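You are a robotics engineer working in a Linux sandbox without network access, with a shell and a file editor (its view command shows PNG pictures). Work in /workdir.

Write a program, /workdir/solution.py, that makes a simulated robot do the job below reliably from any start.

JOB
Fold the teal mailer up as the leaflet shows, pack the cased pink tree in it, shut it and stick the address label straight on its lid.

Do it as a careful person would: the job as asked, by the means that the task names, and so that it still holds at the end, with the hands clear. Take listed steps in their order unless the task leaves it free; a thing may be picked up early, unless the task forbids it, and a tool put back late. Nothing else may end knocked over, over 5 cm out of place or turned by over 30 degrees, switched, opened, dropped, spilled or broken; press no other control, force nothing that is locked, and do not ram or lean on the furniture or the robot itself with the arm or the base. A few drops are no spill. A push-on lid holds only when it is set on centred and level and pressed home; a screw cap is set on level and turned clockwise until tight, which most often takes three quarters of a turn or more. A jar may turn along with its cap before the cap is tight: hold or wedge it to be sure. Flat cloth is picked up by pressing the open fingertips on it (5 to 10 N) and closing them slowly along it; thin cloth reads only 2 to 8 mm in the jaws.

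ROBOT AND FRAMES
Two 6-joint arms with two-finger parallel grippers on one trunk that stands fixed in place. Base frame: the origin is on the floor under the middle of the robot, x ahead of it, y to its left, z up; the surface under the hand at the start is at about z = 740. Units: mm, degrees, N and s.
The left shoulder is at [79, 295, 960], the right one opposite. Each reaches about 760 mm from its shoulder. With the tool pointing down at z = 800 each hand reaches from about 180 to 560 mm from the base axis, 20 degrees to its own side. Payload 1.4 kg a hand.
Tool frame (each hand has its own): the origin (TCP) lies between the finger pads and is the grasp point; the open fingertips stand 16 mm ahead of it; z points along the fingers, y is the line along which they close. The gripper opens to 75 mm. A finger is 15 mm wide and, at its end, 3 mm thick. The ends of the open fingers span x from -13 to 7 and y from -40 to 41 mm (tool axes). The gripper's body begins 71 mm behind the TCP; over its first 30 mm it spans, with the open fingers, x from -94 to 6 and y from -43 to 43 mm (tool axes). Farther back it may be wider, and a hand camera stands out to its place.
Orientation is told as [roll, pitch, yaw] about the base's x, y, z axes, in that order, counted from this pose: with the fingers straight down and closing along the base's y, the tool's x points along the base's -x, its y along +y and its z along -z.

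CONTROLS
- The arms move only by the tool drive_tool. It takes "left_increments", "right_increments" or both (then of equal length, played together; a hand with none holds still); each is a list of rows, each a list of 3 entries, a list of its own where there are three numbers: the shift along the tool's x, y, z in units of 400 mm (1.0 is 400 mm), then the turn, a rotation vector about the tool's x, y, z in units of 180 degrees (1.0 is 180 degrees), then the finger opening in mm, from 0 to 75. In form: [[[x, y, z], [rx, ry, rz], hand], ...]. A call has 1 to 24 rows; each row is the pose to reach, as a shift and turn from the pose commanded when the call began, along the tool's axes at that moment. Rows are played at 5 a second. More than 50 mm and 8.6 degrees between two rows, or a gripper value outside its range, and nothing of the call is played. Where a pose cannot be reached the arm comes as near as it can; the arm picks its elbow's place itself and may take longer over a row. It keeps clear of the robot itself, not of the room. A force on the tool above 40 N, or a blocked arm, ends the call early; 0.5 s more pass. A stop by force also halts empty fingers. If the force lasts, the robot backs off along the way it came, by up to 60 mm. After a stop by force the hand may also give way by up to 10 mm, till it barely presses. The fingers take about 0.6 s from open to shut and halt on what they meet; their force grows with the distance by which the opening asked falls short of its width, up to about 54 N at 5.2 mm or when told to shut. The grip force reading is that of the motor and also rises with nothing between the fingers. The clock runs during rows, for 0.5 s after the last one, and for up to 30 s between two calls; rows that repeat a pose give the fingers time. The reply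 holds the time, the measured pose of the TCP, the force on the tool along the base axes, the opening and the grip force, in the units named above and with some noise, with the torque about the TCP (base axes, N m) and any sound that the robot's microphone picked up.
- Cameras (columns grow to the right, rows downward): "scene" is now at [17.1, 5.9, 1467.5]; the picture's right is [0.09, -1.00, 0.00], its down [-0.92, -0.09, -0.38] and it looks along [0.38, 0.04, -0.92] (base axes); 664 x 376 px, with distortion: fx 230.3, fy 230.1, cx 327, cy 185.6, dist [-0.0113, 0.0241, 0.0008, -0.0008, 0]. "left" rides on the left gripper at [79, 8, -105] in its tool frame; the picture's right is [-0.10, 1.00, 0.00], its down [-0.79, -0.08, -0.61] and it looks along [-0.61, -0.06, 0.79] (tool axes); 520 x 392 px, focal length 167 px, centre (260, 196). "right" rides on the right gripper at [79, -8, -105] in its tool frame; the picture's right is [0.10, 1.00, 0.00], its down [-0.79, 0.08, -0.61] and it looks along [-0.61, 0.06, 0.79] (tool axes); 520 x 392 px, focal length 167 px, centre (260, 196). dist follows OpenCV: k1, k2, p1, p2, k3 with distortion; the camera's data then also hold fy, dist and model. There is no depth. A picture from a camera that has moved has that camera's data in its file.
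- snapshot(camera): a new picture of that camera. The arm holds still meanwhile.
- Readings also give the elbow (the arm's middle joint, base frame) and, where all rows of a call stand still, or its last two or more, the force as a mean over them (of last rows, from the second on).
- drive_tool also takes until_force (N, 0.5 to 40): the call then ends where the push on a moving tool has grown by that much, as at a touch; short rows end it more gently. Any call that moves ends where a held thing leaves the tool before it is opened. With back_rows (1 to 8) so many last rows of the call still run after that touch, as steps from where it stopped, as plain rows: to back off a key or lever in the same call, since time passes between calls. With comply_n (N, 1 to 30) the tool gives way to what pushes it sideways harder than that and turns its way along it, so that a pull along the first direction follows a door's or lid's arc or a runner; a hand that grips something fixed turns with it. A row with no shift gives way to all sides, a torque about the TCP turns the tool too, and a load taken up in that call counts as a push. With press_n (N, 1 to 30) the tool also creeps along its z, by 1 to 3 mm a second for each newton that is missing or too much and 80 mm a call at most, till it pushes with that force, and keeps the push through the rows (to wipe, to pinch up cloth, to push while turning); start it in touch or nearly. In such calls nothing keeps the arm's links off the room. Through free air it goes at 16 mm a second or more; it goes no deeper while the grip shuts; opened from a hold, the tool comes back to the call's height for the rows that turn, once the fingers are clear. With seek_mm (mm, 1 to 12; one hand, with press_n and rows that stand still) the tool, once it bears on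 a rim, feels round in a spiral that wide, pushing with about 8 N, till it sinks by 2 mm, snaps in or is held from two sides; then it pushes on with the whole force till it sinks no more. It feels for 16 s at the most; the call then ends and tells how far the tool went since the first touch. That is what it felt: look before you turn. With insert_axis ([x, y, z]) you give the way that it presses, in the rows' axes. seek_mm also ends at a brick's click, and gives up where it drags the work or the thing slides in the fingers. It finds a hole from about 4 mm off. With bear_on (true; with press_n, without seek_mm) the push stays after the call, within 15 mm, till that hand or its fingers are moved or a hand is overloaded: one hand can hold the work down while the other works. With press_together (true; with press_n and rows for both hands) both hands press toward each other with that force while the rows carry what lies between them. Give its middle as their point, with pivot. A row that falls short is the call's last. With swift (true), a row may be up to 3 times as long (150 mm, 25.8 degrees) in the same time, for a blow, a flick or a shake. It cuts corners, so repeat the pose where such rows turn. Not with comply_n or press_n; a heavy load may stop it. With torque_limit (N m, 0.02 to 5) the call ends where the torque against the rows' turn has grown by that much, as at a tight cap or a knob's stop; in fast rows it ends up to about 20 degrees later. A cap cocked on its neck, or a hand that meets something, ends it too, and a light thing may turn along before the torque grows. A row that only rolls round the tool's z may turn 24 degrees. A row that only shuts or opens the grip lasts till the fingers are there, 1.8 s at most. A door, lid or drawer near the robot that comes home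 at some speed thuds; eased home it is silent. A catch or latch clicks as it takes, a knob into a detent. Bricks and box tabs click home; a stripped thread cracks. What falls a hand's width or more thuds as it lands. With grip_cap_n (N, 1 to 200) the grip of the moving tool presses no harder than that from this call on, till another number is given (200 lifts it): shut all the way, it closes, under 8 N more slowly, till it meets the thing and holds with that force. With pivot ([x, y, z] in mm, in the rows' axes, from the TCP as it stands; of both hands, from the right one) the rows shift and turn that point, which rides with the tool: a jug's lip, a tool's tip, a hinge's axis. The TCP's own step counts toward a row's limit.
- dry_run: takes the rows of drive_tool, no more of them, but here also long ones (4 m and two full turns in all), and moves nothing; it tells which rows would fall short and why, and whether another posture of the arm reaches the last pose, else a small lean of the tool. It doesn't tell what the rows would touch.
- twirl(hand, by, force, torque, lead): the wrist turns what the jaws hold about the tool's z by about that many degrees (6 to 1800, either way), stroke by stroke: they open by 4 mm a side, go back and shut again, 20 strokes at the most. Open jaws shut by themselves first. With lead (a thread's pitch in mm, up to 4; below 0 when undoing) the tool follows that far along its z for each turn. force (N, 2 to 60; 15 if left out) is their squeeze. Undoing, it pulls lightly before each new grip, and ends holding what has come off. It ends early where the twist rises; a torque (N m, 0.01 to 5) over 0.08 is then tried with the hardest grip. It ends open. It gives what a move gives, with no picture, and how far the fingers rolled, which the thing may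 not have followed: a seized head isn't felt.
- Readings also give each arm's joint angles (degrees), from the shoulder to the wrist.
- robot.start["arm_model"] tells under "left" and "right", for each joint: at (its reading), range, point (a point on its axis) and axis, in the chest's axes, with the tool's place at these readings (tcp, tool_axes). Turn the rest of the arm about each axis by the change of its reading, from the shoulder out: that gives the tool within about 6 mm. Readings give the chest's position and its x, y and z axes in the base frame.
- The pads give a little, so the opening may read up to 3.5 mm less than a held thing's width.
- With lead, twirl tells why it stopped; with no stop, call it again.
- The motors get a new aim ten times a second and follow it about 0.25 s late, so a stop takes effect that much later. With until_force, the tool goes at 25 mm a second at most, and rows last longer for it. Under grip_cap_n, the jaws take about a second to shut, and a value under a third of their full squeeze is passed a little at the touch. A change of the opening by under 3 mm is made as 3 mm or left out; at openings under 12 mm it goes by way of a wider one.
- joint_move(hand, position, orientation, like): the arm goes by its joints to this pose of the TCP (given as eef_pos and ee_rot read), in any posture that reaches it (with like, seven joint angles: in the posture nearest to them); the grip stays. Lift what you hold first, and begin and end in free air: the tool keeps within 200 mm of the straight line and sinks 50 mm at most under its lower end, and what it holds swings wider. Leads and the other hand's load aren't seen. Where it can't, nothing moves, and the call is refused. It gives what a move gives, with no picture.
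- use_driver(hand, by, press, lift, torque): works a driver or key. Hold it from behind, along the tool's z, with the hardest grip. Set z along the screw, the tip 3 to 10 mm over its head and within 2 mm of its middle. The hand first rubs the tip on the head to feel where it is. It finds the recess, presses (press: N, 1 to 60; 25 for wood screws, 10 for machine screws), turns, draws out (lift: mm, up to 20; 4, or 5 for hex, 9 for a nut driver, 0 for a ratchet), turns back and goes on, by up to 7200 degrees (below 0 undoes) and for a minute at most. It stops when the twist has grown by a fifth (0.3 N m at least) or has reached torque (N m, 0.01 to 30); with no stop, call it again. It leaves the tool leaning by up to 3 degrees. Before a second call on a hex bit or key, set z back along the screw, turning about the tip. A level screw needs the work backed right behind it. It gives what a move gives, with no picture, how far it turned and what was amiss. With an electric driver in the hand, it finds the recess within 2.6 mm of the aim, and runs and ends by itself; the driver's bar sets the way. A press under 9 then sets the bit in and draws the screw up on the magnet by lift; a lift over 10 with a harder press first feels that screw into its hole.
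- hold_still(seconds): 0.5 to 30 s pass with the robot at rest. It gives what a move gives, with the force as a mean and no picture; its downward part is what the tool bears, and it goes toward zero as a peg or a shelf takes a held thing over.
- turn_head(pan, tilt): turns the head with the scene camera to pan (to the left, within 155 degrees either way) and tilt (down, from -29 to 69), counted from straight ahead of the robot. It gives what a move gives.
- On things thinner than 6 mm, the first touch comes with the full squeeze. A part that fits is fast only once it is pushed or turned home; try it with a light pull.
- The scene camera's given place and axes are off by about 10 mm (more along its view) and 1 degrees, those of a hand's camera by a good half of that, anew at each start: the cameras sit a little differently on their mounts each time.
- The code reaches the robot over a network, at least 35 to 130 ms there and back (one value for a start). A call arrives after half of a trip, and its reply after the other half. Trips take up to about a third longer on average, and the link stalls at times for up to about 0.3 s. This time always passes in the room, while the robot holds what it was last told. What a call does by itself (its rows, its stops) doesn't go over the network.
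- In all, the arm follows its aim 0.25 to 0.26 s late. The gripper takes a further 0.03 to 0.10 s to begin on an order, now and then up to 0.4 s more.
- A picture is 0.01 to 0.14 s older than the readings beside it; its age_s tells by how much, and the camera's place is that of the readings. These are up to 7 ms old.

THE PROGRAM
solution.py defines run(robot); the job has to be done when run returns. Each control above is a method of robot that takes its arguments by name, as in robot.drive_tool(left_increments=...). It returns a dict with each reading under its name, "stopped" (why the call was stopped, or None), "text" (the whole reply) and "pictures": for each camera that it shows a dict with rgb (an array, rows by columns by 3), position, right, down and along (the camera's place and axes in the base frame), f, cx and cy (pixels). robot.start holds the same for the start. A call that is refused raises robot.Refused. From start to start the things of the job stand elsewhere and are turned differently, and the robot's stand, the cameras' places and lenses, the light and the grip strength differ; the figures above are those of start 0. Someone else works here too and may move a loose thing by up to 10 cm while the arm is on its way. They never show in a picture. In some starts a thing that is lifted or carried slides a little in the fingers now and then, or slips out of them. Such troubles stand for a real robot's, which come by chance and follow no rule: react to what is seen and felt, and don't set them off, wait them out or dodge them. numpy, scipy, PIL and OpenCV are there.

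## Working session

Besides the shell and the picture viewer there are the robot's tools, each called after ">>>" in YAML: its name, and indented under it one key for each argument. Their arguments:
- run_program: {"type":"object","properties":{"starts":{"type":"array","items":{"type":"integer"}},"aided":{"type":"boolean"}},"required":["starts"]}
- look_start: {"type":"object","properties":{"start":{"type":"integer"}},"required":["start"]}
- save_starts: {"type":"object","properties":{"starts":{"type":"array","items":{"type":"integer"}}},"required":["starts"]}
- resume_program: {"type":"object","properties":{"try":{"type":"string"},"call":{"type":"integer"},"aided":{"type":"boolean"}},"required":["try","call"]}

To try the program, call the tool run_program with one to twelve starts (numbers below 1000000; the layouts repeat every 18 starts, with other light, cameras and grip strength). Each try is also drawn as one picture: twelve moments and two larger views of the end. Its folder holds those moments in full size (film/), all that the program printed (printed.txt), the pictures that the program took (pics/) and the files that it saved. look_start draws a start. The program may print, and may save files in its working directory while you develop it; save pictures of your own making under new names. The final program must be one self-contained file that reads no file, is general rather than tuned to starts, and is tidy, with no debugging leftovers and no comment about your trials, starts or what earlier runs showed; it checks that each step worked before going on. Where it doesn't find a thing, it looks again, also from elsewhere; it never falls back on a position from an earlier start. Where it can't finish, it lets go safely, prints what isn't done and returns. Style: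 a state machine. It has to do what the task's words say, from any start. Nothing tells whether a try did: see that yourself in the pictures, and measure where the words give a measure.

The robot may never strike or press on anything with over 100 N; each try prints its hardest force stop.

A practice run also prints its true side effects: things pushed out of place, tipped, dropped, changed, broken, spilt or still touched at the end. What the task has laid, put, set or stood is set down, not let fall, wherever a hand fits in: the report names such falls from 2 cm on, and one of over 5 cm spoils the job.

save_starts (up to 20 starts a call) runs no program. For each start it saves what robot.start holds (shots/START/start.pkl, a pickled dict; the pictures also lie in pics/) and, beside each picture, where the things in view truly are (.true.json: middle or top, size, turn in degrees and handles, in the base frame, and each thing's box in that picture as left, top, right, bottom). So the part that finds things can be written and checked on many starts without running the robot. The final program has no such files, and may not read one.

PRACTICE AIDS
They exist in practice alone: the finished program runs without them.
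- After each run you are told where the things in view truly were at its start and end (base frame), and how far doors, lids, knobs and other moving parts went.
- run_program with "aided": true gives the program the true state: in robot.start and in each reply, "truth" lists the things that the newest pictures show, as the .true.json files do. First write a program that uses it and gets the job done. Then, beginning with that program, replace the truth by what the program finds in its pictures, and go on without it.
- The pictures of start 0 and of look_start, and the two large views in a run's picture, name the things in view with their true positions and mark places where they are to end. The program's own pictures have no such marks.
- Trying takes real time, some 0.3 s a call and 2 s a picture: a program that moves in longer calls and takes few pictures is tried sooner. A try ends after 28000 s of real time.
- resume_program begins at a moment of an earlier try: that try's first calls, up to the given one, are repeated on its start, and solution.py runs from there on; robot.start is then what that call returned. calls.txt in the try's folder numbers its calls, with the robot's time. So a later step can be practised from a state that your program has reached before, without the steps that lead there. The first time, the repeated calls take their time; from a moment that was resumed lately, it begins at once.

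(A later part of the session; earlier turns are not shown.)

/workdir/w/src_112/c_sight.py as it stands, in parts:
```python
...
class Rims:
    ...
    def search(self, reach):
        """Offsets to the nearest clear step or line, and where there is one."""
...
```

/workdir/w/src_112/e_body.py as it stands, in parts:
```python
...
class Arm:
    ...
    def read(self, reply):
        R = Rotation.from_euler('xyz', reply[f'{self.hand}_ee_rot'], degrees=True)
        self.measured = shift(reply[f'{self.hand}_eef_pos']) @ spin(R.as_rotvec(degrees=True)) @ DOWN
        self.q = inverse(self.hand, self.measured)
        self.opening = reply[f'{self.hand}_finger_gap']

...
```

```bash
cd /workdir; awk '$1>=472 && $1<=556' runs/112_start26/log.txt | cut -c1-200 | head -130; cut -c1-200 runs/112_start26/printed.txt | sed -n 80,110p
```

```text
472 LOOK scene left right 0.86 1227 7.1s front ?/75 back ?/57 Lfear ?/76 Lbear ?/74 Linner ?/24 Rfear 76/77 Rbear 76/78 Rinner 24/24 Rwing 4/4 box 420 -139 -30
473 r [-80.0 -37.3 81.9] err [1.2 0.7 -2.5] rot [-0 -0 -0] F [-3 -7 7] gap 0>0.0 42N travel<approach
474 r [-79.8 -37.4 81.9] err [1.4 0.6 -2.5] rot [-0 -0 -0] F [-3 -6 7] gap 26>26.0 0N travel<approach
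475 LOOK right 0.80 196 0.2s front 74/75 back 58/57 Lfear 75/76 Lbear 73/74 Linner ?/24 Rfear 76/78 Rbear 76/77 Rinner 24/24 Rwing 4/4 box 420 -139 -30
476 r [-84.7 -45.2 96.6] err [1.0 0.6 -1.6] rot [0 -0 -0] F [-3 -4 5] gap 26>26.0 0N settle<approach
477 r [-70.9 -47.4 45.6] err [1.0 -1.6 -2.5] rot [-1 0 -1] F [-1 -2 1] gap 26>26.0 0N take_card<hold
478 r [-71.1 -47.3 45.6] err [0.9 -1.6 -2.5] rot [-1 0 -0] F [-2 -2 1] gap 12>12.6 0N take_card<hold
479 r [-69.8 -46.5 46.3] err [2.1 -0.8 -1.8] rot [-0 -0 -0] F [-2 -2 3] gap 0>2.4 46N take_card<hold
480 r [-57.0 -46.6 48.0] err [2.0 -0.9 -1.8] rot [-0 -0 -0] F [0 0 2] gap 0>2.4 47N hold<fold
481 r [-56.9 -47.7 47.7] err [2.1 -2.0 -2.1] rot [-0 -0 0] F [0 2 -7] gap 0>2.4 47N bear<hold
482 l [-364.9 436.2 261.3] err [-2.3 -0.4 1.2] rot [0 0 0] F [1 -1 -1] gap 34>33.8 0N travel<approach
483 l [-36.0 221.8 37.4] err [-6.5 1.3 5.2] rot [0 0 0] F [40 24 -7] gap 34>33.8 0N travel<approach
484 LOOK left 0.72 298 0.2s front 90/89 back 58/57 Lfear 75/76 Lbear 73/74 Linner 24/25 Rfear 76/78 Rbear 76/77 Rinner 24/25 Rwing 4/4 box 420 -139 -29
485 l [-34.9 222.3 37.3] err [-5.5 1.8 5.2] rot [0 0 0] F [26 15 -5] gap 34>33.8 0N settle<approach
486 l [-33.7 204.2 23.9] err [-4.3 -0.3 2.8] rot [-0 -0 0] F [22 13 -4] gap 34>33.8 0N settle<roll_top
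487 l [-33.2 204.2 21.7] err [-3.8 -0.3 0.5] rot [-0 0 0] F [33 18 -7] gap 34>33.8 0N settle<roll_top
488 l [-33.7 202.9 20.7] err [-4.2 -1.6 -0.4] rot [-0 1 0] F [29 16 -6] gap 34>33.8 0N settle<roll_top
489 l [-33.7 202.9 19.6] err [-4.2 -1.6 -1.6] rot [-0 1 0] F [26 15 -5] gap 34>33.8 0N settle<roll_top
490 l [-32.8 203.2 19.3] err [-3.4 -1.4 -1.9] rot [-0 1 0] F [27 16 -5] gap 34>33.8 0N settle<roll_top
491 LOOK left 0.74 288 0.2s front 90/89 back 58/58 Lfear 75/76 Lbear 73/74 Linner 24/25 Rfear 76/78 Rbear 76/77 Rinner 24/25 Rwing 4/4 box 419 -139 -29
492 l [-34.0 150.2 9.1] err [-4.6 3.7 0.5] rot [0 0 1] F [14 4 -4] gap 9>9.9 0N roll_top<fold
493 l [-33.5 151.0 9.2] err [-4.1 2.7 3.4] rot [0 0 1] F [24 9 -7] gap 0>2.6 55N roll_top<fold
494 l [-34.1 143.8 9.3] err [-4.7 -1.2 5.5] rot [-1 0 0] F [27 -11 -11] gap 0>2.4 54N roll_top<fold
496 l [-34.2 146.1 17.4] err [-4.8 2.0 -1.7] rot [0 0 0] F [11 -2 1] gap 0>2.4 55N roll_top<fold
497 l [-33.9 142.0 29.1] err [-4.4 4.0 -3.8] rot [0 0 0] F [16 -6 3] gap 0>2.4 55N strive<roll_top
498 l [-32.8 141.1 31.8] err [-3.3 3.1 -1.2] rot [0 0 0] F [9 -5 3] gap 0>2.4 55N strive<roll_top
499 l [-32.9 128.3 48.4] err [-3.4 -0.0 3.5] rot [0 0 0] F [15 -7 1] gap 0>2.2 55N strive<roll_top
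500 l [-33.6 117.2 57.7] err [-4.1 -0.6 4.8] rot [-0 -0 -0] F [33 -17 3] gap 0>2.2 54N strive<roll_top
501 l [-33.5 139.9 36.0] err [-4.0 2.6 1.3] rot [0 0 0] F [11 -2 0] gap 0>2.2 55N roll_top<fold
502 l [-34.0 139.9 36.0] err [-4.6 2.7 1.3] rot [0 0 0] F [11 -2 0] gap 24>24.1 0N roll_top<fold
503 l [-33.5 137.5 105.3] err [-4.1 2.7 0.6] rot [0 0 0] F [19 -4 5] gap 24>24.1 0N roll_top<fold
504 LOOK left 0.79 291 1.5s front 89/89 back 58/58 Lfear 81/81 Lbear 72/72 Louter 24/22 Ltop 51/52 Linner 20/21 Rfear 76/78 Rbear 76/78 Rinner 24/26 Rwing ?/4 box 420 -142 -29
505 l [-369.9 439.2 259.9] err [-7.7 -2.2 -0.0] rot [-0 0 0] F [7 4 4] gap 24>24.1 0N travel<park
506 r [-55.7 -46.4 47.7] err [2.2 -1.3 0.1] rot [0 -0 -0] F [-1 2 -1] gap 0>2.4 47N release<leave
507 r [-56.6 -47.7 46.8] err [1.3 -2.6 -0.8] rot [-0 -0 -0] F [-1 3 -2] gap 26>26.4 0N release<leave
508 r [-56.9 -47.4 98.1] err [1.7 -2.6 -1.5] rot [-0 -0 -0] F [-2 3 3] gap 26>26.4 0N release<leave
509 r [43.7 -294.0 271.9] err [-4.5 -1.7 -4.6] rot [-0 0 -0] F [13 0 13] gap 26>26.4 0N travel<park
512 LOOK scene left right 0.90 1238 5.7s front ?/82 back ?/58 Lfear ?/79 Lbear ?/73 Louter ?/23 Ltop ?/52 Linner ?/20 Rfear 76/77 Rbear 76/78 Rinner 24/24 Rwing 4/4 box 423 -144 -29
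513 r [42.8 -102.2 108.6] err [7.8 -1.4 4.7] rot [-0 -0 -0] F [-12 -4 -5] gap 26>26.4 0N travel<approach
514 LOOK right 0.81 248 0.2s front 80/81 back 58/58 Lfear ?/79 Lbear 72/73 Louter ?/23 Ltop ?/52 Linner ?/20 Rfear 76/77 Rbear 76/78 Rinner 24/24 Rwing 4/4 box 423 -144 -29
515 r [43.4 -101.9 109.5] err [7.9 -0.9 5.5] rot [0 -0 0] F [-9 -2 -5] gap 26>26.4 0N settle<approach
516 r [38.0 -99.5 105.2] err [2.5 1.5 1.2] rot [0 -0 -0] F [-12 -4 -4] gap 26>26.4 0N settle<approach
517 r [37.5 -98.3 105.3] err [2.0 2.7 1.3] rot [0 -0 0] F [-12 -6 -3] gap 26>26.4 0N settle<approach
518 r [38.2 -98.5 107.9] err [2.7 2.5 3.9] rot [1 -1 0] F [-11 -5 -4] gap 26>26.4 0N settle<approach
519 r [39.2 -97.2 108.0] err [3.7 3.8 4.0] rot [1 -1 0] F [-10 -5 -5] gap 26>26.4 0N settle<approach
520 r [52.1 -94.0 64.8] err [4.8 -0.2 3.7] rot [-0 -0 -0] F [-7 -4 -3] gap 26>26.4 0N take_card<hold
521 r [53.6 -93.5 64.9] err [6.2 0.3 3.7] rot [0 -0 -0] F [-8 -4 -3] gap 12>12.4 0N take_card<hold
522 r [53.9 -93.5 65.0] err [6.6 0.3 3.8] rot [0 -0 -0] F [-8 -3 -3] gap 0>2.0 55N take_card<hold
523 r [23.3 -91.8 52.4] err [5.8 2.0 6.5] rot [0 -1 0] F [-4 1 -9] gap 0>2.0 55N hold<fold
524 r [22.6 -91.0 52.0] err [5.2 2.8 6.0] rot [0 -1 0] F [-2 1 -16] gap 0>2.0 55N bear<hold
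525 l [-3.3 162.2 94.9] err [-2.8 1.9 3.6] rot [-0 -0 0] F [13 1 -2] gap 24>24.1 0N travel<approach
526 l [-2.6 161.5 95.7] err [-2.2 1.3 4.3] rot [-0 -0 0] F [11 1 -3] gap 75>75.0 0N travel<approach
527 LOOK left 0.82 353 1.2s front ?/82 back 90/86 lid ?/4 Lfear 75/82 Lbear 71/72 Louter 8/8 Ltop 51/52 Linner 20/19 Rfear 76/70 Rbear 77/72 Rinner 24/26 Rwing 4/6 box 423 -146 -30
528 l [-10.2 180.9 58.5] err [-5.2 0.7 1.4] rot [0 0 0] F [17 4 -3] gap 75>75.0 0N settle<approach
529 l [-6.6 181.0 58.0] err [-1.6 0.8 0.9] rot [0 0 0] F [16 3 -3] gap 75>75.0 0N settle<approach
530 l [-9.1 148.7 24.2] err [-4.1 1.3 3.5] rot [-0 0 0] F [11 0 -5] gap 75>75.0 0N close_side<fold
531 l [-6.4 147.1 20.2] err [-1.4 -0.3 -0.5] rot [0 -0 0] F [15 1 -5] gap 75>75.0 0N settle<close_side
532 l [-6.4 151.5 19.6] err [-1.4 0.6 4.7] rot [0 -0 0] F [12 2 -4] gap 75>75.0 0N close_side<fold
533 l [-8.6 140.8 16.0] err [-3.6 2.7 2.6] rot [-0 -0 0] F [12 -1 -4] gap 75>75.0 0N close_side<fold
534 r [22.5 -89.2 51.9] err [5.2 2.6 5.9] rot [0 -1 0] F [-2 1 -15] gap 0>2.0 55N strive<close_side
534 l [-8.6 134.4 14.3] err [-3.6 5.5 1.0] rot [0 0 0] F [11 -1 -3] gap 75>75.0 0N strive<close_side
535 r [23.1 -89.6 52.1] err [5.9 2.1 6.2] rot [1 -0 -1] F [-3 2 -17] gap 0>2.0 55N strive<close_side
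535 l [-10.8 132.5 22.0] err [-5.9 10.1 -7.9] rot [1 1 1] F [7 -3 2] gap 75>75.0 0N strive<close_side
536 r [22.3 -88.5 52.0] err [5.1 3.3 6.1] rot [2 -0 -1] F [-2 2 -16] gap 0>2.0 55N strive<close_side
536 l [-10.7 132.1 23.7] err [-6.4 10.1 -6.2] rot [1 1 1] F [12 -3 1] gap 75>75.0 0N strive<close_side
537 r [22.3 -88.5 52.1] err [5.1 3.3 6.2] rot [2 -0 -1] F [-2 2 -17] gap 0>2.2 55N strive<close_side
537 l [-10.8 131.8 25.9] err [-5.6 8.7 -4.1] rot [1 1 1] F [10 -3 2] gap 75>75.0 0N strive<close_side
538 r [22.3 -88.5 52.1] err [5.1 3.3 6.2] rot [2 -0 -1] F [-2 2 -17] gap 0>2.2 55N strive<close_side
538 l [-10.8 131.9 27.0] err [-5.7 8.8 -2.9] rot [1 1 1] F [11 -3 1] gap 75>75.0 0N strive<close_side
539 r [22.5 -88.6 52.4] err [5.3 3.3 6.5] rot [3 0 -2] F [-2 6 -18] gap 0>2.4 56N strive<close_side
539 l [-11.9 129.7 35.4] err [-6.8 19.3 -10.6] rot [2 2 3] F [10 -6 2] gap 75>75.0 0N strive<close_side
540 r [22.6 -88.8 52.4] err [5.5 3.1 6.6] rot [3 0 -2] F [-2 6 -18] gap 0>2.4 55N strive<close_side
540 l [-11.1 128.6 36.1] err [-6.1 32.8 -18.5] rot [4 2 4] F [9 -9 2] gap 75>75.0 0N strive<close_side
541 r [24.8 -92.1 52.2] err [7.7 -0.2 6.4] rot [2 -0 -2] F [-4 8 -18] gap 0>2.2 55N strive<close_side
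541 l [-14.6 121.7 31.9] err [-9.8 42.6 -25.8] rot [6 4 6] F [13 -10 1] gap 75>75.0 1N strive<close_side
542 r [23.6 -96.6 50.6] err [6.5 -4.7 4.8] rot [-0 -1 -2] F [-3 3 -17] gap 0>2.7 14N reach<close_side
542 l [-10.5 91.4 45.4] err [-7.9 15.5 -12.3] rot [2 2 2] F [14 -4 -1] gap 75>75.0 0N reach<close_side
543 r [22.1 -97.6 49.5] err [5.0 -5.7 3.7] rot [-1 -0 -1] F [-3 4 -18] gap 0>2.7 13N reach<close_side
543 l [-8.8 85.0 50.1] err [-4.9 13.7 -7.5] rot [1 1 2] F [10 -4 1] gap 75>75.0 0N reach<close_side
544 r [22.2 -98.2 49.5] err [5.2 -6.2 3.8] rot [-1 -0 -1] F [-3 3 -18] gap 0>2.7 14N reach<close_side
544 l [-8.7 80.2 55.0] err [-3.4 9.9 -2.7] rot [1 1 2] F [10 -4 1] gap 75>75.0 0N reach<close_side
545 r [22.2 -98.2 49.6] err [5.2 -6.2 3.8] rot [-1 -0 -1] F [-3 3 -18] gap 0>2.7 14N reach<close_side
545 l [-9.1 87.7 50.8] err [-3.9 7.5 2.5] rot [1 0 1] F [17 -3 -3] gap 48>66.6 10N reach<close_side
546 l [-15.9 98.3 44.3] err [-6.8 10.6 -6.5] rot [2 1 1] F [13 -1 -1] gap 48>62.7 12N back_off<recover
547 l [-16.3 96.3 46.3] err [-7.2 8.7 -4.4] rot [1 1 1] F [14 -2 -1] gap 75>74.8 0N back_off<recover
548 l [-41.5 111.9 77.1] err [-3.1 2.2 0.3] rot [0 -0 0] F [8 -0 0] gap 75>74.6 0N back_off<recover
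549 l [-387.3 460.7 261.5] err [-5.8 -1.3 3.7] rot [-0 0 0] F [3 -3 -4] gap 75>74.6 0N travel<park
550 r [27.1 -96.3 54.8] err [5.7 -0.2 5.6] rot [0 -1 -0] F [-2 2 -4] gap 0>2.6 13N back_off<recover
551 r [28.5 -96.0 56.5] err [7.1 0.1 7.3] rot [0 -1 -0] F [-3 1 -6] gap 27>26.5 0N back_off<recover
552 r [-5.9 -103.1 85.5] err [5.4 0.0 6.3] rot [0 -0 -0] F [-5 2 -7] gap 27>26.5 0N back_off<recover
553 r [48.7 -289.9 282.5] err [1.6 0.3 6.0] rot [-0 -1 -0] F [-5 -1 -6] gap 27>26.5 0N travel<park
556 LOOK scene left right 0.76 1001 7.6s front ?/76 back ?/63 Lfear ?/76 Lbear ?/73 Louter ?/36 Ltop ?/52 Linner ?/27 Rfear 76/77 Rbear 76/78 Rinner 24/24 Rwing 4/5 box 418 -154 -25
  STOP 1190 stopped in row 3 (left hand): the held thing left the tool; the commanded pose is now the measured one
1137-1224 [14] close the left side: True | lid ?/-6 Lfear ?/87 Lbear ?/109 Louter ?/42 Linner ?/110 Lwing ?/-4 Rbear ?/67 Rinner 24/30 | box 510 11 -27 est 515 8 -28 255s 474M
  use ll 20 [[-90, 4, 20], [-90, 4, 20]] at [515.   8. -28.] 0s
1224-1240 [15] press the left side home: False | back ?/68 lid ?/-3 Lfear ?/91 Louter ?/52 Linner ?/44 Lwing ?/1 Rinner 24/23 | box 510 5 -28 est 514 4 -29 28s 474M
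  use ll 8 [[0, -40, -42], [0, -40, 0]] hold left back ear 26 7 at [514.   4. -29.] 0s
  STOP 1273 stopped in row 3 (left hand): the held thing left the tool; the commanded pose is now the measured one
  STOP 1277 stopped in row 3 (left hand): the held thing left the tool; the commanded pose is now the measured one
1240-1312 [14] close the left side: True | front ?/81 back ?/87 Lfear ?/88 Lbear ?/87 Louter ?/89 Ltop ?/80 Linner ?/100 Lwing ?/-3 Rbear ?/72 Router ?/-3 Rinner 24/32 | box 496 16 -23 est 500 13 -23 
  use ll 14 [[90, 4, -10], [90, 4, -10]] at [500.  13. -23.] 0s
  !! 1321 heard: click, click
1312-1326 [15] press the left side home: True | front ?/89 | box 496 15 -23 est 501 13 -24 18s 474M
  spot [ 380. -100.   20.] 7s
   fit 1328 right 0.59 152
  advance 1343 7 True [ 380. -100.   20.] 36s
  use rr 2 [[0, -28, 58], [0, -28, -2]] hold front 26 5 at [380. -97.  20.] 51s
1326-1388 [16] crease the top of the right side: True | Lbear ?/90 Rfear 71/70 Rbear ?/68 Router ?/11 Rtop 60/52 Rinner 19/28 Rwing 4/5 | box 379 -99 20 est 383 -100 20 194s 474M
  use rr 7 [[0, -30, 42], [0, -30, 0]] hold front 26 9 at [ 383. -100.   20.] 0s
  !! 1431 heard: click, click
1388-1443 [17] close the right side: True | Rfear 90/89 Rbear ?/89 Router 90/90 Rtop 80/80 Rinner ?/100 | box 382 -100 20 est 386 -99 20 145s 474M
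  use ll 4 [[-90, -30, 0], [-90, -30, 0]] at [386. -99.  20.] 0s
  case to [386. -99. 110.] [381.0, -99.0, 763.0]
1443-1468 [19] pack the tree: True | Rinner 99/100 | box 382 -100 20 est 387 -100 20 37s 474M
  use rr 0 [[-30, -20, 10], [-30, -20, 10]] hold lid 34 5 at [ 387. -100.   20.] 2s
1468-1509 [20] bend the tuck flap: True | tuck ?/70 | box 380 -99 19 est 383 -100 19 94s 474M
  use ll 2 [[15, 20, -60], [15, -20, -60]] hold tuck 30 9 at [ 383. -100.   19.] 2s
1509-1548 [21] bend the left wing: True | Lwing ?/87 | box 379 -101 20 est 383 -102 19 86s 474M
  use rr -0 [[-90, 50, 30], [-105, 40, 30]] hold tuck 30 11 at [ 383. -102.   19.] 2s
1548-1587 [22] bend the right wing: True | Rwing 88/87 | box 378 -100 19 est 382 -100 20 81s 474M
  use ll 3 [[-90, -40, -25], [-90, -40, 2]] at [ 382. -100.   20.] 0s
1587-1616 [24] shut the lid: True | front 88/89 lid 97/91 tuck 81/89 | box 381 -101 19 est 388 -103 19 56s 474M
   fit 1631 right 0.50 130
```

```bash
cd /workdir; awk '$1>=566 && $1<=640 && !($2=="r" && /close_side/)' runs/112_start26/log.txt | cut -c1-200 | head -90
```

```text
566 r [48.3 -93.7 66.0] err [6.9 -0.0 6.3] rot [0 -1 -0] F [-4 -1 -4] gap 0>2.0 56N take_card<hold
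567 r [25.2 -91.6 55.3] err [7.8 2.0 9.3] rot [0 -1 0] F [-4 2 -14] gap 0>2.0 55N hold<fold
568 r [24.9 -91.2 54.1] err [7.5 2.4 8.2] rot [1 -1 0] F [-3 1 -19] gap 0>2.0 54N bear<hold
569 l [-24.7 174.2 86.4] err [-4.7 4.5 2.9] rot [0 -0 0] F [20 -0 -1] gap 75>74.6 0N travel<approach
570 LOOK left 0.83 439 1.5s front ?/74 back 91/90 Lfear 75/78 Lbear ?/71 Louter 4/2 Ltop 52/52 Linner 26/26 Rfear 76/79 Rbear 76/83 Rinner 24/25 Rwing 4/6 box 425 -158 -26
571 l [-27.6 184.3 52.9] err [-7.5 3.6 1.2] rot [-0 0 0] F [26 3 -2] gap 75>74.6 0N settle<approach
572 l [-24.8 181.4 49.8] err [-4.8 0.8 -1.9] rot [-0 1 0] F [23 2 -2] gap 75>74.6 0N settle<approach
573 l [-25.1 179.3 50.2] err [-5.0 -1.4 -1.5] rot [-0 1 -0] F [23 2 -2] gap 75>74.6 0N settle<approach
574 l [-25.0 179.8 50.2] err [-5.0 -0.9 -1.5] rot [-0 1 -0] F [23 2 -2] gap 75>74.6 0N settle<approach
575 l [-24.2 179.2 51.3] err [-4.2 -1.5 -0.4] rot [-0 1 -0] F [21 2 -3] gap 75>74.6 0N settle<approach
576 l [-24.4 149.3 18.8] err [-4.4 1.4 3.5] rot [-0 0 0] F [16 0 -4] gap 75>74.6 0N close_side<fold
577 l [-23.3 149.2 14.5] err [-3.3 1.3 -0.8] rot [-0 0 -0] F [20 -0 -4] gap 75>74.6 0N settle<close_side
578 l [-22.2 147.3 15.0] err [-2.2 -0.5 -0.3] rot [0 0 0] F [19 -0 -4] gap 75>74.6 0N settle<close_side
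579 l [-24.4 153.5 13.0] err [-4.4 2.1 -0.3] rot [0 0 0] F [14 0 -2] gap 75>74.6 0N close_side<fold
580 l [-26.2 141.8 11.5] err [-6.1 3.2 -1.9] rot [0 1 0] F [13 -1 -2] gap 75>74.6 0N close_side<fold
581 l [-26.1 136.3 11.1] err [-6.1 7.0 -2.3] rot [1 1 1] F [15 -1 -3] gap 75>74.8 0N strive<close_side
582 l [-26.0 136.0 11.1] err [-6.1 6.8 -2.2] rot [1 1 1] F [16 -2 -3] gap 75>74.8 1N strive<close_side
583 l [-25.7 135.7 11.6] err [-5.1 6.6 -1.8] rot [1 1 1] F [10 -2 -1] gap 75>75.0 1N strive<close_side
584 l [-25.3 135.4 12.2] err [-5.0 6.9 -1.1] rot [1 1 1] F [13 -2 -1] gap 75>75.0 1N strive<close_side
585 l [-25.5 134.3 21.7] err [-5.2 10.6 -4.6] rot [1 1 1] F [9 -6 2] gap 75>75.0 2N strive<close_side
586 l [-25.3 134.0 23.7] err [-5.0 10.3 -2.5] rot [1 1 1] F [10 -5 1] gap 75>75.0 2N strive<close_side
587 l [-28.7 131.5 31.1] err [-8.4 20.6 -13.2] rot [3 2 2] F [12 -7 2] gap 75>75.0 2N strive<close_side
588 l [-30.1 129.4 32.6] err [-10.7 33.6 -21.7] rot [5 4 4] F [10 -10 2] gap 75>75.0 2N strive<close_side
589 l [-32.7 123.1 29.9] err [-13.5 44.8 -27.8] rot [7 5 5] F [14 -12 0] gap 75>75.0 2N strive<close_side
590 l [-27.9 115.6 36.3] err [-10.4 40.9 -21.4] rot [6 4 5] F [13 -9 -2] gap 75>75.0 2N reach<close_side
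591 l [-16.3 73.6 59.5] err [-0.3 6.3 1.8] rot [1 0 1] F [7 -3 0] gap 75>75.0 1N reach<close_side
592 l [-18.3 76.8 55.0] err [1.0 3.0 6.8] rot [0 -1 0] F [10 -3 -1] gap 48>49.6 1N reach<close_side
593 l [-21.2 77.9 51.6] err [-1.6 4.0 3.3] rot [0 -0 1] F [12 -3 -3] gap 48>49.5 0N reach<close_side
594 l [-21.3 79.3 53.4] err [-1.6 3.4 6.5] rot [0 -0 0] F [18 -7 -2] gap 46>46.6 1N reach<close_side
595 l [-21.3 79.1 52.6] err [-1.5 3.1 5.7] rot [0 -1 0] F [20 -8 -2] gap 46>46.6 0N reach<close_side
596 l [-21.4 78.7 51.7] err [-1.6 2.7 4.8] rot [0 -0 0] F [16 -6 -3] gap 46>46.6 0N reach<close_side
597 l [-20.6 78.2 52.7] err [-0.8 2.1 7.4] rot [-1 -0 1] F [20 -11 -4] gap 46>46.4 0N reach<close_side
598 l [-20.6 78.0 51.3] err [-1.3 2.3 6.1] rot [-1 -0 1] F [22 -12 -5] gap 46>46.4 0N reach<close_side
599 l [-20.9 77.1 47.2] err [-1.5 1.4 2.0] rot [-1 -0 0] F [23 -13 -4] gap 46>46.6 0N reach<close_side
600 l [-25.7 76.3 22.6] err [-6.4 -3.1 -9.7] rot [-2 1 -0] F [21 -11 -4] gap 46>46.2 3N reach<close_side
601 l [-26.9 78.0 22.2] err [-7.7 -1.5 -10.1] rot [-1 1 0] F [20 -10 -3] gap 39>39.3 7N reach<close_side
602 l [-23.5 78.9 23.2] err [0.0 0.0 0.0] rot [0 0 -0] F [0 0 0] gap 39>38.4 4N reach<close_side
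603 l [-24.9 79.6 21.8] err [-5.7 -5.1 -1.5] rot [-1 1 -0] F [6 -2 -5] gap 39>38.1 2N reach<close_side
604 l [-25.3 82.3 21.5] err [-5.5 -2.8 -1.7] rot [-1 1 -0] F [-1 0 -5] gap 29>30.3 14N reach<close_side
605 l [-25.7 84.9 22.7] err [-6.0 -8.9 -0.6] rot [-4 2 0] F [9 -6 -5] gap 29>29.4 10N reach<close_side
606 l [-25.5 89.0 23.9] err [-5.9 -4.7 0.6] rot [-2 2 1] F [-0 -1 -6] gap 20>21.2 11N reach<close_side
607 l [-23.0 92.8 21.0] err [-3.4 -4.1 -2.8] rot [-2 1 0] F [-2 1 -2] gap 22>23.6 10N reach<close_side
608 l [-23.7 96.2 20.6] err [-4.1 -0.6 -3.1] rot [-1 1 1] F [2 -2 -2] gap 0>11.7 15N close_side<fold
609 l [-26.9 100.7 15.5] err [-6.8 5.3 -7.1] rot [4 1 -1] F [-9 6 1] gap 0>9.7 28N reach<close_side
610 l [-26.9 100.7 15.5] err [-6.8 5.3 -7.1] rot [4 1 -1] F [-9 6 1] gap 0>9.7 28N close_side<fold
611 l [-30.0 97.7 18.0] err [-7.9 -2.5 -15.3] rot [-1 2 -1] F [5 -3 -13] gap 0>8.7 22N reach<close_side
612 l [-31.1 98.2 21.5] err [-9.0 -4.7 -16.7] rot [-6 3 2] F [7 -8 -18] gap 0>12.6 18N reach<close_side
613 l [-38.6 100.8 10.9] err [-7.4 2.6 -10.5] rot [0 2 0] F [4 -2 2] gap 22>22.6 0N close_side<fold
614 l [-35.2 101.7 10.5] err [-13.1 -0.1 -13.2] rot [-0 3 -0] F [4 -2 0] gap 22>21.9 0N reach<close_side
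615 l [-34.0 101.2 13.7] err [-11.9 -0.5 -10.0] rot [-2 3 1] F [5 -3 -1] gap 0>10.2 21N close_side<fold
616 l [-37.6 108.1 5.8] err [-15.6 8.7 -16.7] rot [4 3 -1] F [-2 4 3] gap 0>9.5 24N reach<close_side
617 l [-37.2 108.0 5.7] err [-15.2 8.6 -16.9] rot [4 3 -1] F [-3 3 3] gap 0>10.0 14N close_side<fold
618 l [-40.1 104.6 8.2] err [-15.8 -1.5 -25.1] rot [-1 4 -0] F [-0 -0 -11] gap 0>9.2 9N reach<close_side
619 l [-40.9 106.1 9.9] err [-16.5 -2.4 -28.3] rot [-6 5 2] F [10 -9 -15] gap 0>14.5 12N reach<close_side
620 l [-40.6 112.0 9.2] err [0.3 5.8 -0.6] rot [1 -0 0] F [9 -5 -0] gap 22>21.9 0N close_side<fold
621 l [-36.8 110.0 8.9] err [-12.6 2.4 -14.8] rot [0 3 -0] F [3 -1 1] gap 22>22.3 0N reach<close_side
622 l [-34.6 108.0 13.6] err [-10.4 0.5 -10.2] rot [-2 2 1] F [4 -2 -1] gap 0>10.5 19N close_side<fold
623 l [-38.1 112.3 4.5] err [-13.9 7.5 -18.0] rot [4 3 -1] F [-6 5 4] gap 0>9.5 31N reach<close_side
624 l [-38.1 112.4 4.6] err [-13.9 7.6 -17.9] rot [4 3 -1] F [-6 5 4] gap 0>9.5 32N close_side<fold
625 l [-41.2 109.0 6.5] err [-15.4 -0.5 -26.8] rot [-1 3 -1] F [11 -6 -10] gap 0>8.8 27N reach<close_side
626 l [-42.5 109.0 10.1] err [-16.8 -3.0 -28.1] rot [-7 5 2] F [6 -8 -16] gap 0>12.2 19N reach<close_side
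627 l [-43.8 112.4 7.7] err [-1.2 3.3 -2.4] rot [0 0 0] F [5 -3 0] gap 22>22.4 0N close_side<fold
628 l [-43.1 113.7 8.3] err [0.7 1.3 0.7] rot [-0 -0 -0] F [8 -4 -1] gap 22>22.4 0N close_side<fold
629 l [-43.5 112.9 7.6] err [0.3 0.6 -0.1] rot [-0 -0 -0] F [9 -4 -0] gap 24>22.4 0N close_side<fold
630 l [-27.4 101.8 137.2] err [-1.8 0.0 -3.1] rot [0 1 -1] F [-1 -0 1] gap 66>66.5 0N close_side<fold
631 LOOK left 0.64 249 5.9s front ?/80 back 92/99 lid -1/-19 Lfear 79/114 Lbear ?/73 Louter ?/51 Ltop 48/52 Linner 66/64 Rfear 76/79 Rbear 76/77 Rinner 24/32 Rwing 4/3 box 420 -154 -26
632 l [-346.5 498.9 260.7] err [4.8 4.1 2.7] rot [0 1 -0] F [-14 -15 -16] gap 66>66.5 0N travel<park
633 r [17.4 -91.8 51.0] err [-1.8 -1.1 1.4] rot [-0 1 1] F [-0 1 -7] gap 0>2.4 24N release<leave
634 r [14.7 -89.9 49.7] err [-4.5 0.7 -0.0] rot [-0 1 1] F [-0 1 -7] gap 26>26.4 0N release<leave
635 r [-18.2 -99.2 75.5] err [-4.7 0.1 -3.8] rot [-0 2 2] F [-4 0 -0] gap 26>26.4 0N release<leave
636 r [34.9 -281.4 273.7] err [7.8 2.5 -2.7] rot [-1 2 1] F [-28 -3 -17] gap 26>26.4 0N travel<park
639 LOOK scene left right 0.81 1042 11.5s front ?/81 back ?/76 lid ?/-12 Lfear ?/84 Lbear ?/80 Louter ?/49 Ltop ?/66 Linner ?/46 Lwing ?/-4 Rfear 76/76 Rbear 75/74 Rinner 24/26 Rwing 4/2 box 419 -151 
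640 r [-78.7 -36.1 104.5] err [-3.2 0.8 2.1] rot [0 -0 1] F [4 2 -2] gap 26>26.4 0N travel<approach
```

```bash
cd /workdir; cat src/b_mailer.py; cat dev/t75.py
```

```text
import cv2
from a_geom import *

# ---------------------------------------------------------------------------
# The mailer. Its frame lies on the table under the middle of its bottom, x toward the lid.
# ---------------------------------------------------------------------------

CARD, WALL = 2.6, 60.5   # thickness of the card, height of a finished side


class Panel:
    """A flat piece of card that turns about a crease on its parent; angles count from flat."""

    def __init__(self, name, parent, pivot, axis, outline, holes=()):
        self.name, self.parent = name, parent
        self.pivot, self.axis = np.array([*pivot, CARD / 2]), np.array([*axis, 0.0])
        self.rings = [np.array(ring, float) for ring in (outline, *holes)]
        hull = cv2.convexHull(self.rings[0].astype(np.float32))[:, 0].astype(float)
        step = unit(np.roll(hull, -1, 0) - hull)
        normal = np.c_[step[:, 1], -step[:, 0]]
        self.sides = np.c_[normal, 0 * hull[:, 0], -(normal * hull).sum(1)]
        self.planes = np.vstack([(0, 0, 1, -CARD), (0, 0, -1, 0), self.sides])
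        self.corners = np.c_[hull, np.full(len(hull), CARD / 2)]


def cut_blank():
    def both(half):
        return half + [(x, -y) for x, y in half[::-1]]

    def arc(x, y, r, angles):
        return [(x + r * cosd(a), y + r * sind(a)) for a in angles]

    slots = [[(a * 18.6, b * 78.2), (a * 43.3, b * 78.2), (a * 43.3, b * 82.9), (a * 18.6, b * 82.9)]
             for a in (1, -1) for b in (1, -1)]
    notch, round_end = arc(-116.6, 0, 11, (15, 40, 65, 90)), arc(265.5, 54, 17, (90, 67, 45, 22, 0))
    panels = [
        Panel('bottom', None, (0, 0), (0, 0), both([(-59, 88), (59, 88)]), slots),
        Panel('front', 'bottom', (-59, 0), (0, 1), both(notch + [(-116.6, 84.7), (-59, 84.7)])),
        Panel('back', 'bottom', (59, 0), (0, -1), both([(59, 84.7), (117, 84.7)])),
        Panel('lid', 'back', (117, 0), (0, -1), both([(117, 76.5), (231.5, 76.5)])),
        Panel('tuck', 'lid', (231.5, 0), (0, -1), both([(231.5, 71)] + round_end))]
    ear = [(61.9, 84.7), (61.9, 134), (65.5, 138.1), (98, 138.1), (107.8, 123), (111.8, 112), (114.5, 84.7)]
    wing = [(119, 76.5), (121.7, 87.5), (126.3, 95), (131.5, 100.8), (168, 124.9), (207.6, 124.7), (224.6, 76.5)]
    for side, s in SIDE.items():
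        for name, parent, crease, outline in (
                ('front ear', 'front', 84.7, [(-x, y) for x, y in ear]),
                ('back ear', 'back', 84.7, ear),
                ('outer', 'bottom', 88.2, [(-59.2, 88), (-59.2, 145.5), (59.2, 145.5), (59.2, 88)]),
                ('top', f'{side} outer', 146.1, [(-55.3, 145.5), (-55.3, 152.5), (55.3, 152.5), (55.3, 145.5)]),
                ('inner', f'{side} top', 153, [(-55.3, 152.5), (-52.5, 208.5), (52.5, 208.5), (55.3, 152.5)]),
                ('wing', 'lid', 76.5, wing)):
            panels.append(Panel(f'{side} {name}', parent, (0, s * crease), (s, 0),
                                [(x, s * y) for x, y in outline]))
    return panels


PANELS = cut_blank()
INDEX = {panel.name: i for i, panel in enumerate(PANELS)}
RIDES_ON = np.eye(len(PANELS), dtype=bool)
for _i, _panel in enumerate(PANELS[1:], 1):
    RIDES_ON[_i] |= RIDES_ON[INDEX[_panel.parent]]


def folded(folds):
    """Poses of all panels, each from its place in the flat blank, for these crease angles."""
    own = (shift([p.pivot for p in PANELS]) @ spin(np.array([p.axis for p in PANELS]) * folds[:, None])
           @ shift([-p.pivot for p in PANELS]))
    for i, panel in enumerate(PANELS[1:], 1):
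        own[i] = own[INDEX[panel.parent]] @ own[i]
    return own


def card_distance(frames, points, panels=PANELS):
    """Distance from points to each panel, the panels first."""
    result = []
    for panel in panels:
        M = frames[INDEX[panel.name]]
        local = (points - M[:3, 3]).reshape(-1, 3) @ M[:3, :3]
        beside = beyond(panel.sides, local)
        above = abs(local[..., 2] - CARD / 2) - CARD / 2
        result.append(np.hypot(np.maximum(beside, 0), np.maximum(above, 0)))
    return np.reshape(result, (len(panels), *points.shape[:-1]))


def rim_samples(step=3.0):
    """Points along the rims of the panels, with their outward normals, panels and rings."""
    rows = []
    for i, panel in enumerate(PANELS):
        for r, ring in enumerate(panel.rings):
            ends = np.roll(ring, -1, 0)
            outward = np.sign((ring[:, 0] * ends[:, 1] - ring[:, 1] * ends[:, 0]).sum()) * (-1 if r else 1)
            for a, b in zip(ring, ends):
                length, t = norm(b - a), unit(b - a)
                count = max(1, int((length - 2) / step))
                for d in (np.arange(count) + 0.5) / count * max(length - 2, 0) + min(1, length / 2):
                    rows.append((*(a + t * d), 0, outward * t[1], -outward * t[0], 0, i, r))
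    rows = np.array(rows)
    return rows[:, :3], rows[:, 3:6], rows[:, 6].astype(int), rows[:, 7] > 0


RIM, RIM_NORMAL, RIM_PANEL, RIM_IN_SLOT = rim_samples()
RIM_ON_CREASE = (card_distance(folded(np.zeros(len(PANELS))), RIM + 0.9 * RIM_NORMAL) == 0).any(0)
import re,glob,sys
for d in sorted(glob.glob('/workdir/runs/10[5-7]_*')+glob.glob('/workdir/runs/111_*')):
    L=open(d+'/log.txt').read().split('\n'); look=''
    for i,l in enumerate(L):
        if 'LOOK' in l: look=l
        if 'strive<close_side' in l:
            nxt=[x for x in L[i+1:i+3] if 'close_side' in x]
            h=None
        m=re.match(r'(\d+) (\w) \[(.*?)\] err \[(.*?)\] rot \[.*?\] F \[(.*?)\] gap 48>([\d.]+) (\d+)N reach<close_side',l)
        if m:
            prev=[x for x in L[max(i-8,0):i] if f' {m[2]} [' in x and 'gap 75' in x][-1]
            p=re.match(r'(\d+) (\w) \[(.*?)\] err \[(.*?)\] rot \[.*?\] F \[(.*?)\]',prev)
            S='L' if m[2]=='l' else 'R'
            a=re.findall(r'(?:'+S+r'(?:outer|top|inner)|back) (\S+)',look)
            end=next(x for x in L[i:] if x.startswith('##'))
            print(d.split('/')[-1].replace('start',''),m[1],m[2],' '.join(a),'| y,z',*p[3].split()[1:],'err',*p[4].split()[1:],'| gap',m[6],m[7]+'N',end.split()[-1])
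```

```bash
cd /workdir; cat > dev/t77.py <<'E'
"side closes: state at the look, worst lag in the raise, outcome"
import re,glob,sys
for d in sorted(sum((glob.glob('/workdir/runs/'+p) for p in sys.argv[1:]),[])):
    L=open(d+'/log.txt').read().split('\n'); look='';pre=''; start=0
    for i,l in enumerate(L):
        if l.startswith('##'):
            if re.search(r'close the \w+ side',l):
                S='L' if 'left' in l else 'R'; h=S.lower(); seg=L[start:i]
                k=next((j for j,x in enumerate(seg) if 'close_side' in x),None)
                if k is not None:
                    looks=[x for x in L[:start+k] if 'LOOK' in x]
                    sc=[x for x in looks if 'scene' in x][-1]
                    g=lambda t:' '.join(re.findall(r'((?:'+S+r'(?:outer|top|inner|bear|fear)|back) \S+)',t)).replace(S,'')
                    errs=[abs(float(re.search(r'err \[(.*?)\]',x)[1].split()[1])) for x in seg if f' {h} [' in x and 'strive<close' in x]
                    print(d.split('/')[-1].replace('start',''),seg[k].split()[0],S,'back0',*re.findall(r'back (\S+)',sc),'|',g(looks[-1]),'| err',max(errs,default=0),len(errs),l.split()[-1])
            start=i+1
E
python3 dev/t77.py '106_*' '107_*' '111_*' '112_*' | grep -v "112_20 [0-9]* R" | cut -c1-170
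```

```text
106_1 562 L back0 ?/60 | back 89/90 fear 76/79 bear ?/74 outer 16/13 top 47/52 inner 24/21 | err 6.9 6 True
106_1 698 R back0 ?/85 | back 84/85 fear 78/80 bear 77/81 outer 20/19 top 50/52 inner 19/18 | err 9.2 5 True
106_14 612 L back0 ?/64 | back 88/94 fear 81/83 bear ?/79 outer 18/17 top 54/52 inner 17/17 | err 14.9 6 True
106_14 738 R back0 ?/86 | back 84/86 fear 82/91 bear 76/78 outer 25/22 top 56/52 inner 13/25 | err 4.1 5 True
106_3 566 L back0 ?/53 | back 89/89 fear 73/75 bear ?/72 outer 13/12 top 57/52 inner 14/21 | err 14.2 6 True
106_3 689 R back0 ?/86 | back 84/86 fear 81/85 bear 78/67 outer 24/22 top 38/52 inner 25/11 | err 2.5 4 True
106_6 576 L back0 ?/67 | back 86/85 fear 78/82 bear ?/76 outer 17/17 top 53/52 inner 21/21 | err 10.8 6 True
106_6 689 R back0 ?/86 | back 85/86 fear 80/86 bear 78/142 outer 20/20 top 51/67 inner 19/1 | err 4.5 6 True
107_21 525 L back0 ?/56 | back 88/90 fear 78/73 bear ?/70 outer 17/13 top 56/52 inner 15/26 | err 6.9 6 True
107_21 645 R back0 ?/87 | back 84/87 fear 81/93 bear 76/68 outer 20/24 top 56/67 inner 15/1 | err 6.1 4 TROUBLE
107_21 684 R back0 ?/87 | back 84/86 fear 86/84 bear 80/74 outer 45/46 top 61/67 inner 21/17 | err 7.2 5 TROUBLE
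107_21 742 R back0 ?/86 | back 84/86 fear 86/85 bear 80/79 outer 47/47 top 61/67 inner 21/18 | err 7.2 4 TROUBLE
107_21 782 R back0 ?/86 | back 84/86 fear 86/96 bear 82/78 outer 50/52 top 61/67 inner 21/14 | err 7.5 4 TROUBLE
107_21 839 R back0 ?/86 | back 84/86 fear 86/93 bear 82/76 outer 50/51 top 61/67 inner 21/19 | err 7.5 4 TROUBLE
107_21 883 R back0 ?/86 | back 84/86 fear 86/99 bear 82/70 outer 51/52 top 61/67 inner 21/19 | err 10.3 4 TROUBLE
107_21 942 R back0 ?/86 | back 84/86 fear 86/87 bear 81/80 outer 50/52 top 61/67 inner 21/14 | err 12.5 4 TROUBLE
107_25 625 L back0 ?/58 | back 88/85 fear 82/81 bear ?/73 outer 16/16 top 56/26 inner 20/49 | err 17.0 6 True
107_25 741 R back0 ?/87 | back 84/87 fear 83/87 bear 78/77 outer 22/21 top 60/67 inner 15/10 | err 2.8 4 True
107_27 691 L back0 ?/66 | back 86/86 fear 80/78 bear ?/76 outer 23/22 top 57/67 inner 15/5 | err 5.2 5 True
107_27 826 R back0 ?/86 | back 84/86 fear 83/88 bear 77/78 outer 27/27 top 54/67 inner 13/-0 | err 5.3 4 TROUBLE
107_27 863 R back0 ?/87 | back 84/87 fear 86/90 bear 80/72 outer 44/45 top 56/67 inner 19/7 | err 2.1 4 TROUBLE
107_27 920 R back0 ?/87 | back 84/86 fear 86/95 bear 81/70 outer 49/53 top 56/67 inner 19/9 | err 8.8 4 TROUBLE
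107_27 957 R back0 ?/87 | back 84/87 fear 86/92 bear 82/70 outer 50/52 top 56/67 inner 19/10 | err 5.6 4 True
107_34 817 L back0 ?/57 | back 89/93 fear 77/80 bear ?/78 outer 20/19 top 59/67 inner 16/9 | err 7.0 6 TROUBLE
107_34 904 L back0 ?/90 | back 88/90 fear 90/92 bear 90/88 outer 90/90 top 87/80 inner 93/99 | err 1.0 4 True
107_34 983 L back0 ?/90 | back 88/89 fear 90/97 bear 90/72 outer 90/89 top 88/80 inner 92/99 | err 0.2 4 True
107_34 1063 L back0 ?/90 | back 88/89 fear 90/98 bear 90/73 outer 90/90 top 88/80 inner 93/99 | err 0.3 4 True
107_34 1141 L back0 ?/90 | back 88/89 fear 90/97 bear ?/83 outer 90/93 top 87/80 inner 93/100 | err 1.4 4 True
107_34 1217 L back0 ?/89 | back 87/88 fear 90/89 bear 90/89 outer 90/90 top 88/80 inner 93/100 | err 0.6 4 True
107_34 1295 L back0 ?/88 | back 87/88 fear 90/89 bear 90/89 outer 90/89 top 87/80 inner 93/101 | err 1.2 4 True
111_36 602 L back0 ?/49 | back 90/85 fear 78/71 bear ?/74 outer 12/6 top 53/52 inner 15/22 | err 8.6 9 False
111_39 579 L back0 ?/57 | back 89/88 fear 81/88 bear ?/75 outer 13/13 top 56/67 inner 17/4 | err 12.9 7 True
111_39 688 R back0 ?/87 | back 85/87 fear 82/81 bear 78/78 outer 24/25 top 54/67 inner 19/6 | err 2.3 5 True
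111_79 701 L back0 ?/52 | back 90/87 fear 81/77 bear ?/73 outer 11/6 top 52/52 inner 14/20 | err 9.1 10 False
111_79 769 L back0 ?/68 | back 90/86 fear 81/92 bear ?/76 outer 43/44 top 29/52 inner 63/39 | err 2.9 5 False
111_79 856 L back0 ?/65 | back 90/87 fear 81/79 bear ?/57 outer 49/50 top 37/52 inner 71/56 | err 3.1 5 True
111_79 940 L back0 ?/70 | back 89/88 fear 81/89 bear ?/71 outer 48/51 top 31/66 inner 72/34 | err 3.0 5 False
111_79 1025 L back0 ?/65 | back ?/88 fear 81/89 bear 85/92 outer 48/48 top 37/66 inner 71/42 | err 2.7 5 False
111_79 1094 L back0 ?/69 | back 89/89 fear 81/81 bear ?/79 outer 48/51 top 37/73 inner 72/34 | err 2.6 5 False
111_79 1205 L back0 ?/64 | back 90/89 fear 81/83 bear ?/75 outer 48/51 top 36/76 inner 71/28 | err 2.5 5 False
112_20 679 L back0 ?/48 | back 89/91 fear 75/77 bear ?/76 outer 17/17 top 57/67 inner 18/7 | err 7.5 7 True
112_22 619 L back0 ?/61 | back 88/87 fear ?/83 bear 76/80 outer 19/19 top 57/67 inner 17/6 | err 7.1 7 True
112_22 738 R back0 ?/87 | back 86/87 fear 82/85 bear 77/76 outer 23/25 top 59/67 inner 16/6 | err 3.3 6 TROUBLE
112_22 791 R back0 ?/88 | back 85/88 fear 90/75 bear ?/83 outer 90/91 top 82/80 inner 98/75 | err 2.0 5 True
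112_23 548 L back0 ?/72 | back 88/89 fear 74/77 bear ?/77 outer 16/14 top 55/52 inner 20/27 | err 6.2 7 True
112_23 697 R back0 ?/85 | back 84/85 fear 82/84 bear 77/80 outer 27/28 top 53/52 inner 18/20 | err 3.1 6 True
112_26 530 L back0 ?/58 | back 90/86 fear 75/82 bear 71/72 outer 8/8 top 51/52 inner 20/19 | err 42.6 8 TROUBLE
112_26 576 L back0 ?/63 | back 91/90 fear 75/78 bear ?/71 outer 4/2 top 52/52 inner 26/26 | err 44.8 9 False
112_26 673 L back0 ?/69 | back 88/91 fear 77/93 outer 47/-3 top 47/66 inner 64/72 | err 3.6 7 False
112_26 745 L back0 ?/71 | back 90/92 fear 76/87 bear ?/81 outer 47/48 top 47/66 inner 64/49 | err 4.5 5 False
112_26 833 L back0 ?/68 | back 89/99 fear 77/95 bear ?/-12 outer 47/19 top 46/66 inner 64/57 | err 5.4 6 True
112_26 921 L back0 ?/68 | back 89/90 fear 75/80 bear ?/84 outer 47/51 top 42/66 inner 69/45 | err 2.7 7 False
112_26 1014 L back0 ?/67 | back 89/84 fear ?/83 bear 86/0 outer 47/14 top 45/66 inner 63/50 | err 2.1 7 False
112_26 1083 L back0 ?/70 | back 90/90 fear 78/68 bear ?/104 outer 47/49 top 46/66 inner 64/52 | err 5.3 5 False
112_26 1168 L back0 ?/69 | back 90/91 fear 77/87 bear ?/74 outer 47/47 top 46/66 inner 64/43 | err 4.0 7 True
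112_26 1255 L back0 ?/68 | back 90/92 fear 76/84 bear ?/86 outer 51/51 top 44/66 inner 68/44 | err 4.8 5 True
112_26 1404 R back0 ?/86 | back 83/86 fear 71/71 bear 70/69 outer 9/7 top 60/52 inner 19/31 | err 45.4 6 True
112_28 518 L back0 ?/65 | back ?/88 fear 81/81 bear 74/74 outer 16/16 top 60/67 inner 16/8 | err 11.3 7 True
112_28 658 R back0 ?/87 | back 86/87 fear 81/94 bear 76/77 outer 25/27 top 56/67 inner 13/1 | err 5.7 6 True
112_54 547 L back0 ?/55 | back 89/89 fear 80/84 bear 75/76 outer 16/14 top 53/67 inner 20/5 | err 8.5 8 True
112_54 666 R back0 ?/86 | back 86/86 fear 80/85 bear 77/78 outer 20/20 top 56/67 inner 17/6 | err 1.6 5 True
112_70 690 L back0 ?/56 | back 88/87 fear 76/87 bear ?/77 outer 19/20 top 58/52 inner 15/20 | err 7.1 8 True
112_70 810 R back0 ?/87 | back 84/87 fear 82/88 bear 76/82 outer 24/25 top 56/26 inner 14/47 | err 2.9 6 True
112_97 709 L back0 ?/62 | back 89/87 fear 78/81 bear ?/76 outer 16/16 top 60/67 inner 14/6 | err 12.2 8 TROUBLE
112_97 831 R back0 ?/87 | back 84/87 fear 84/94 bear 74/77 outer 26/28 top 56/67 inner 15/3 | err 3.2 5 True
```

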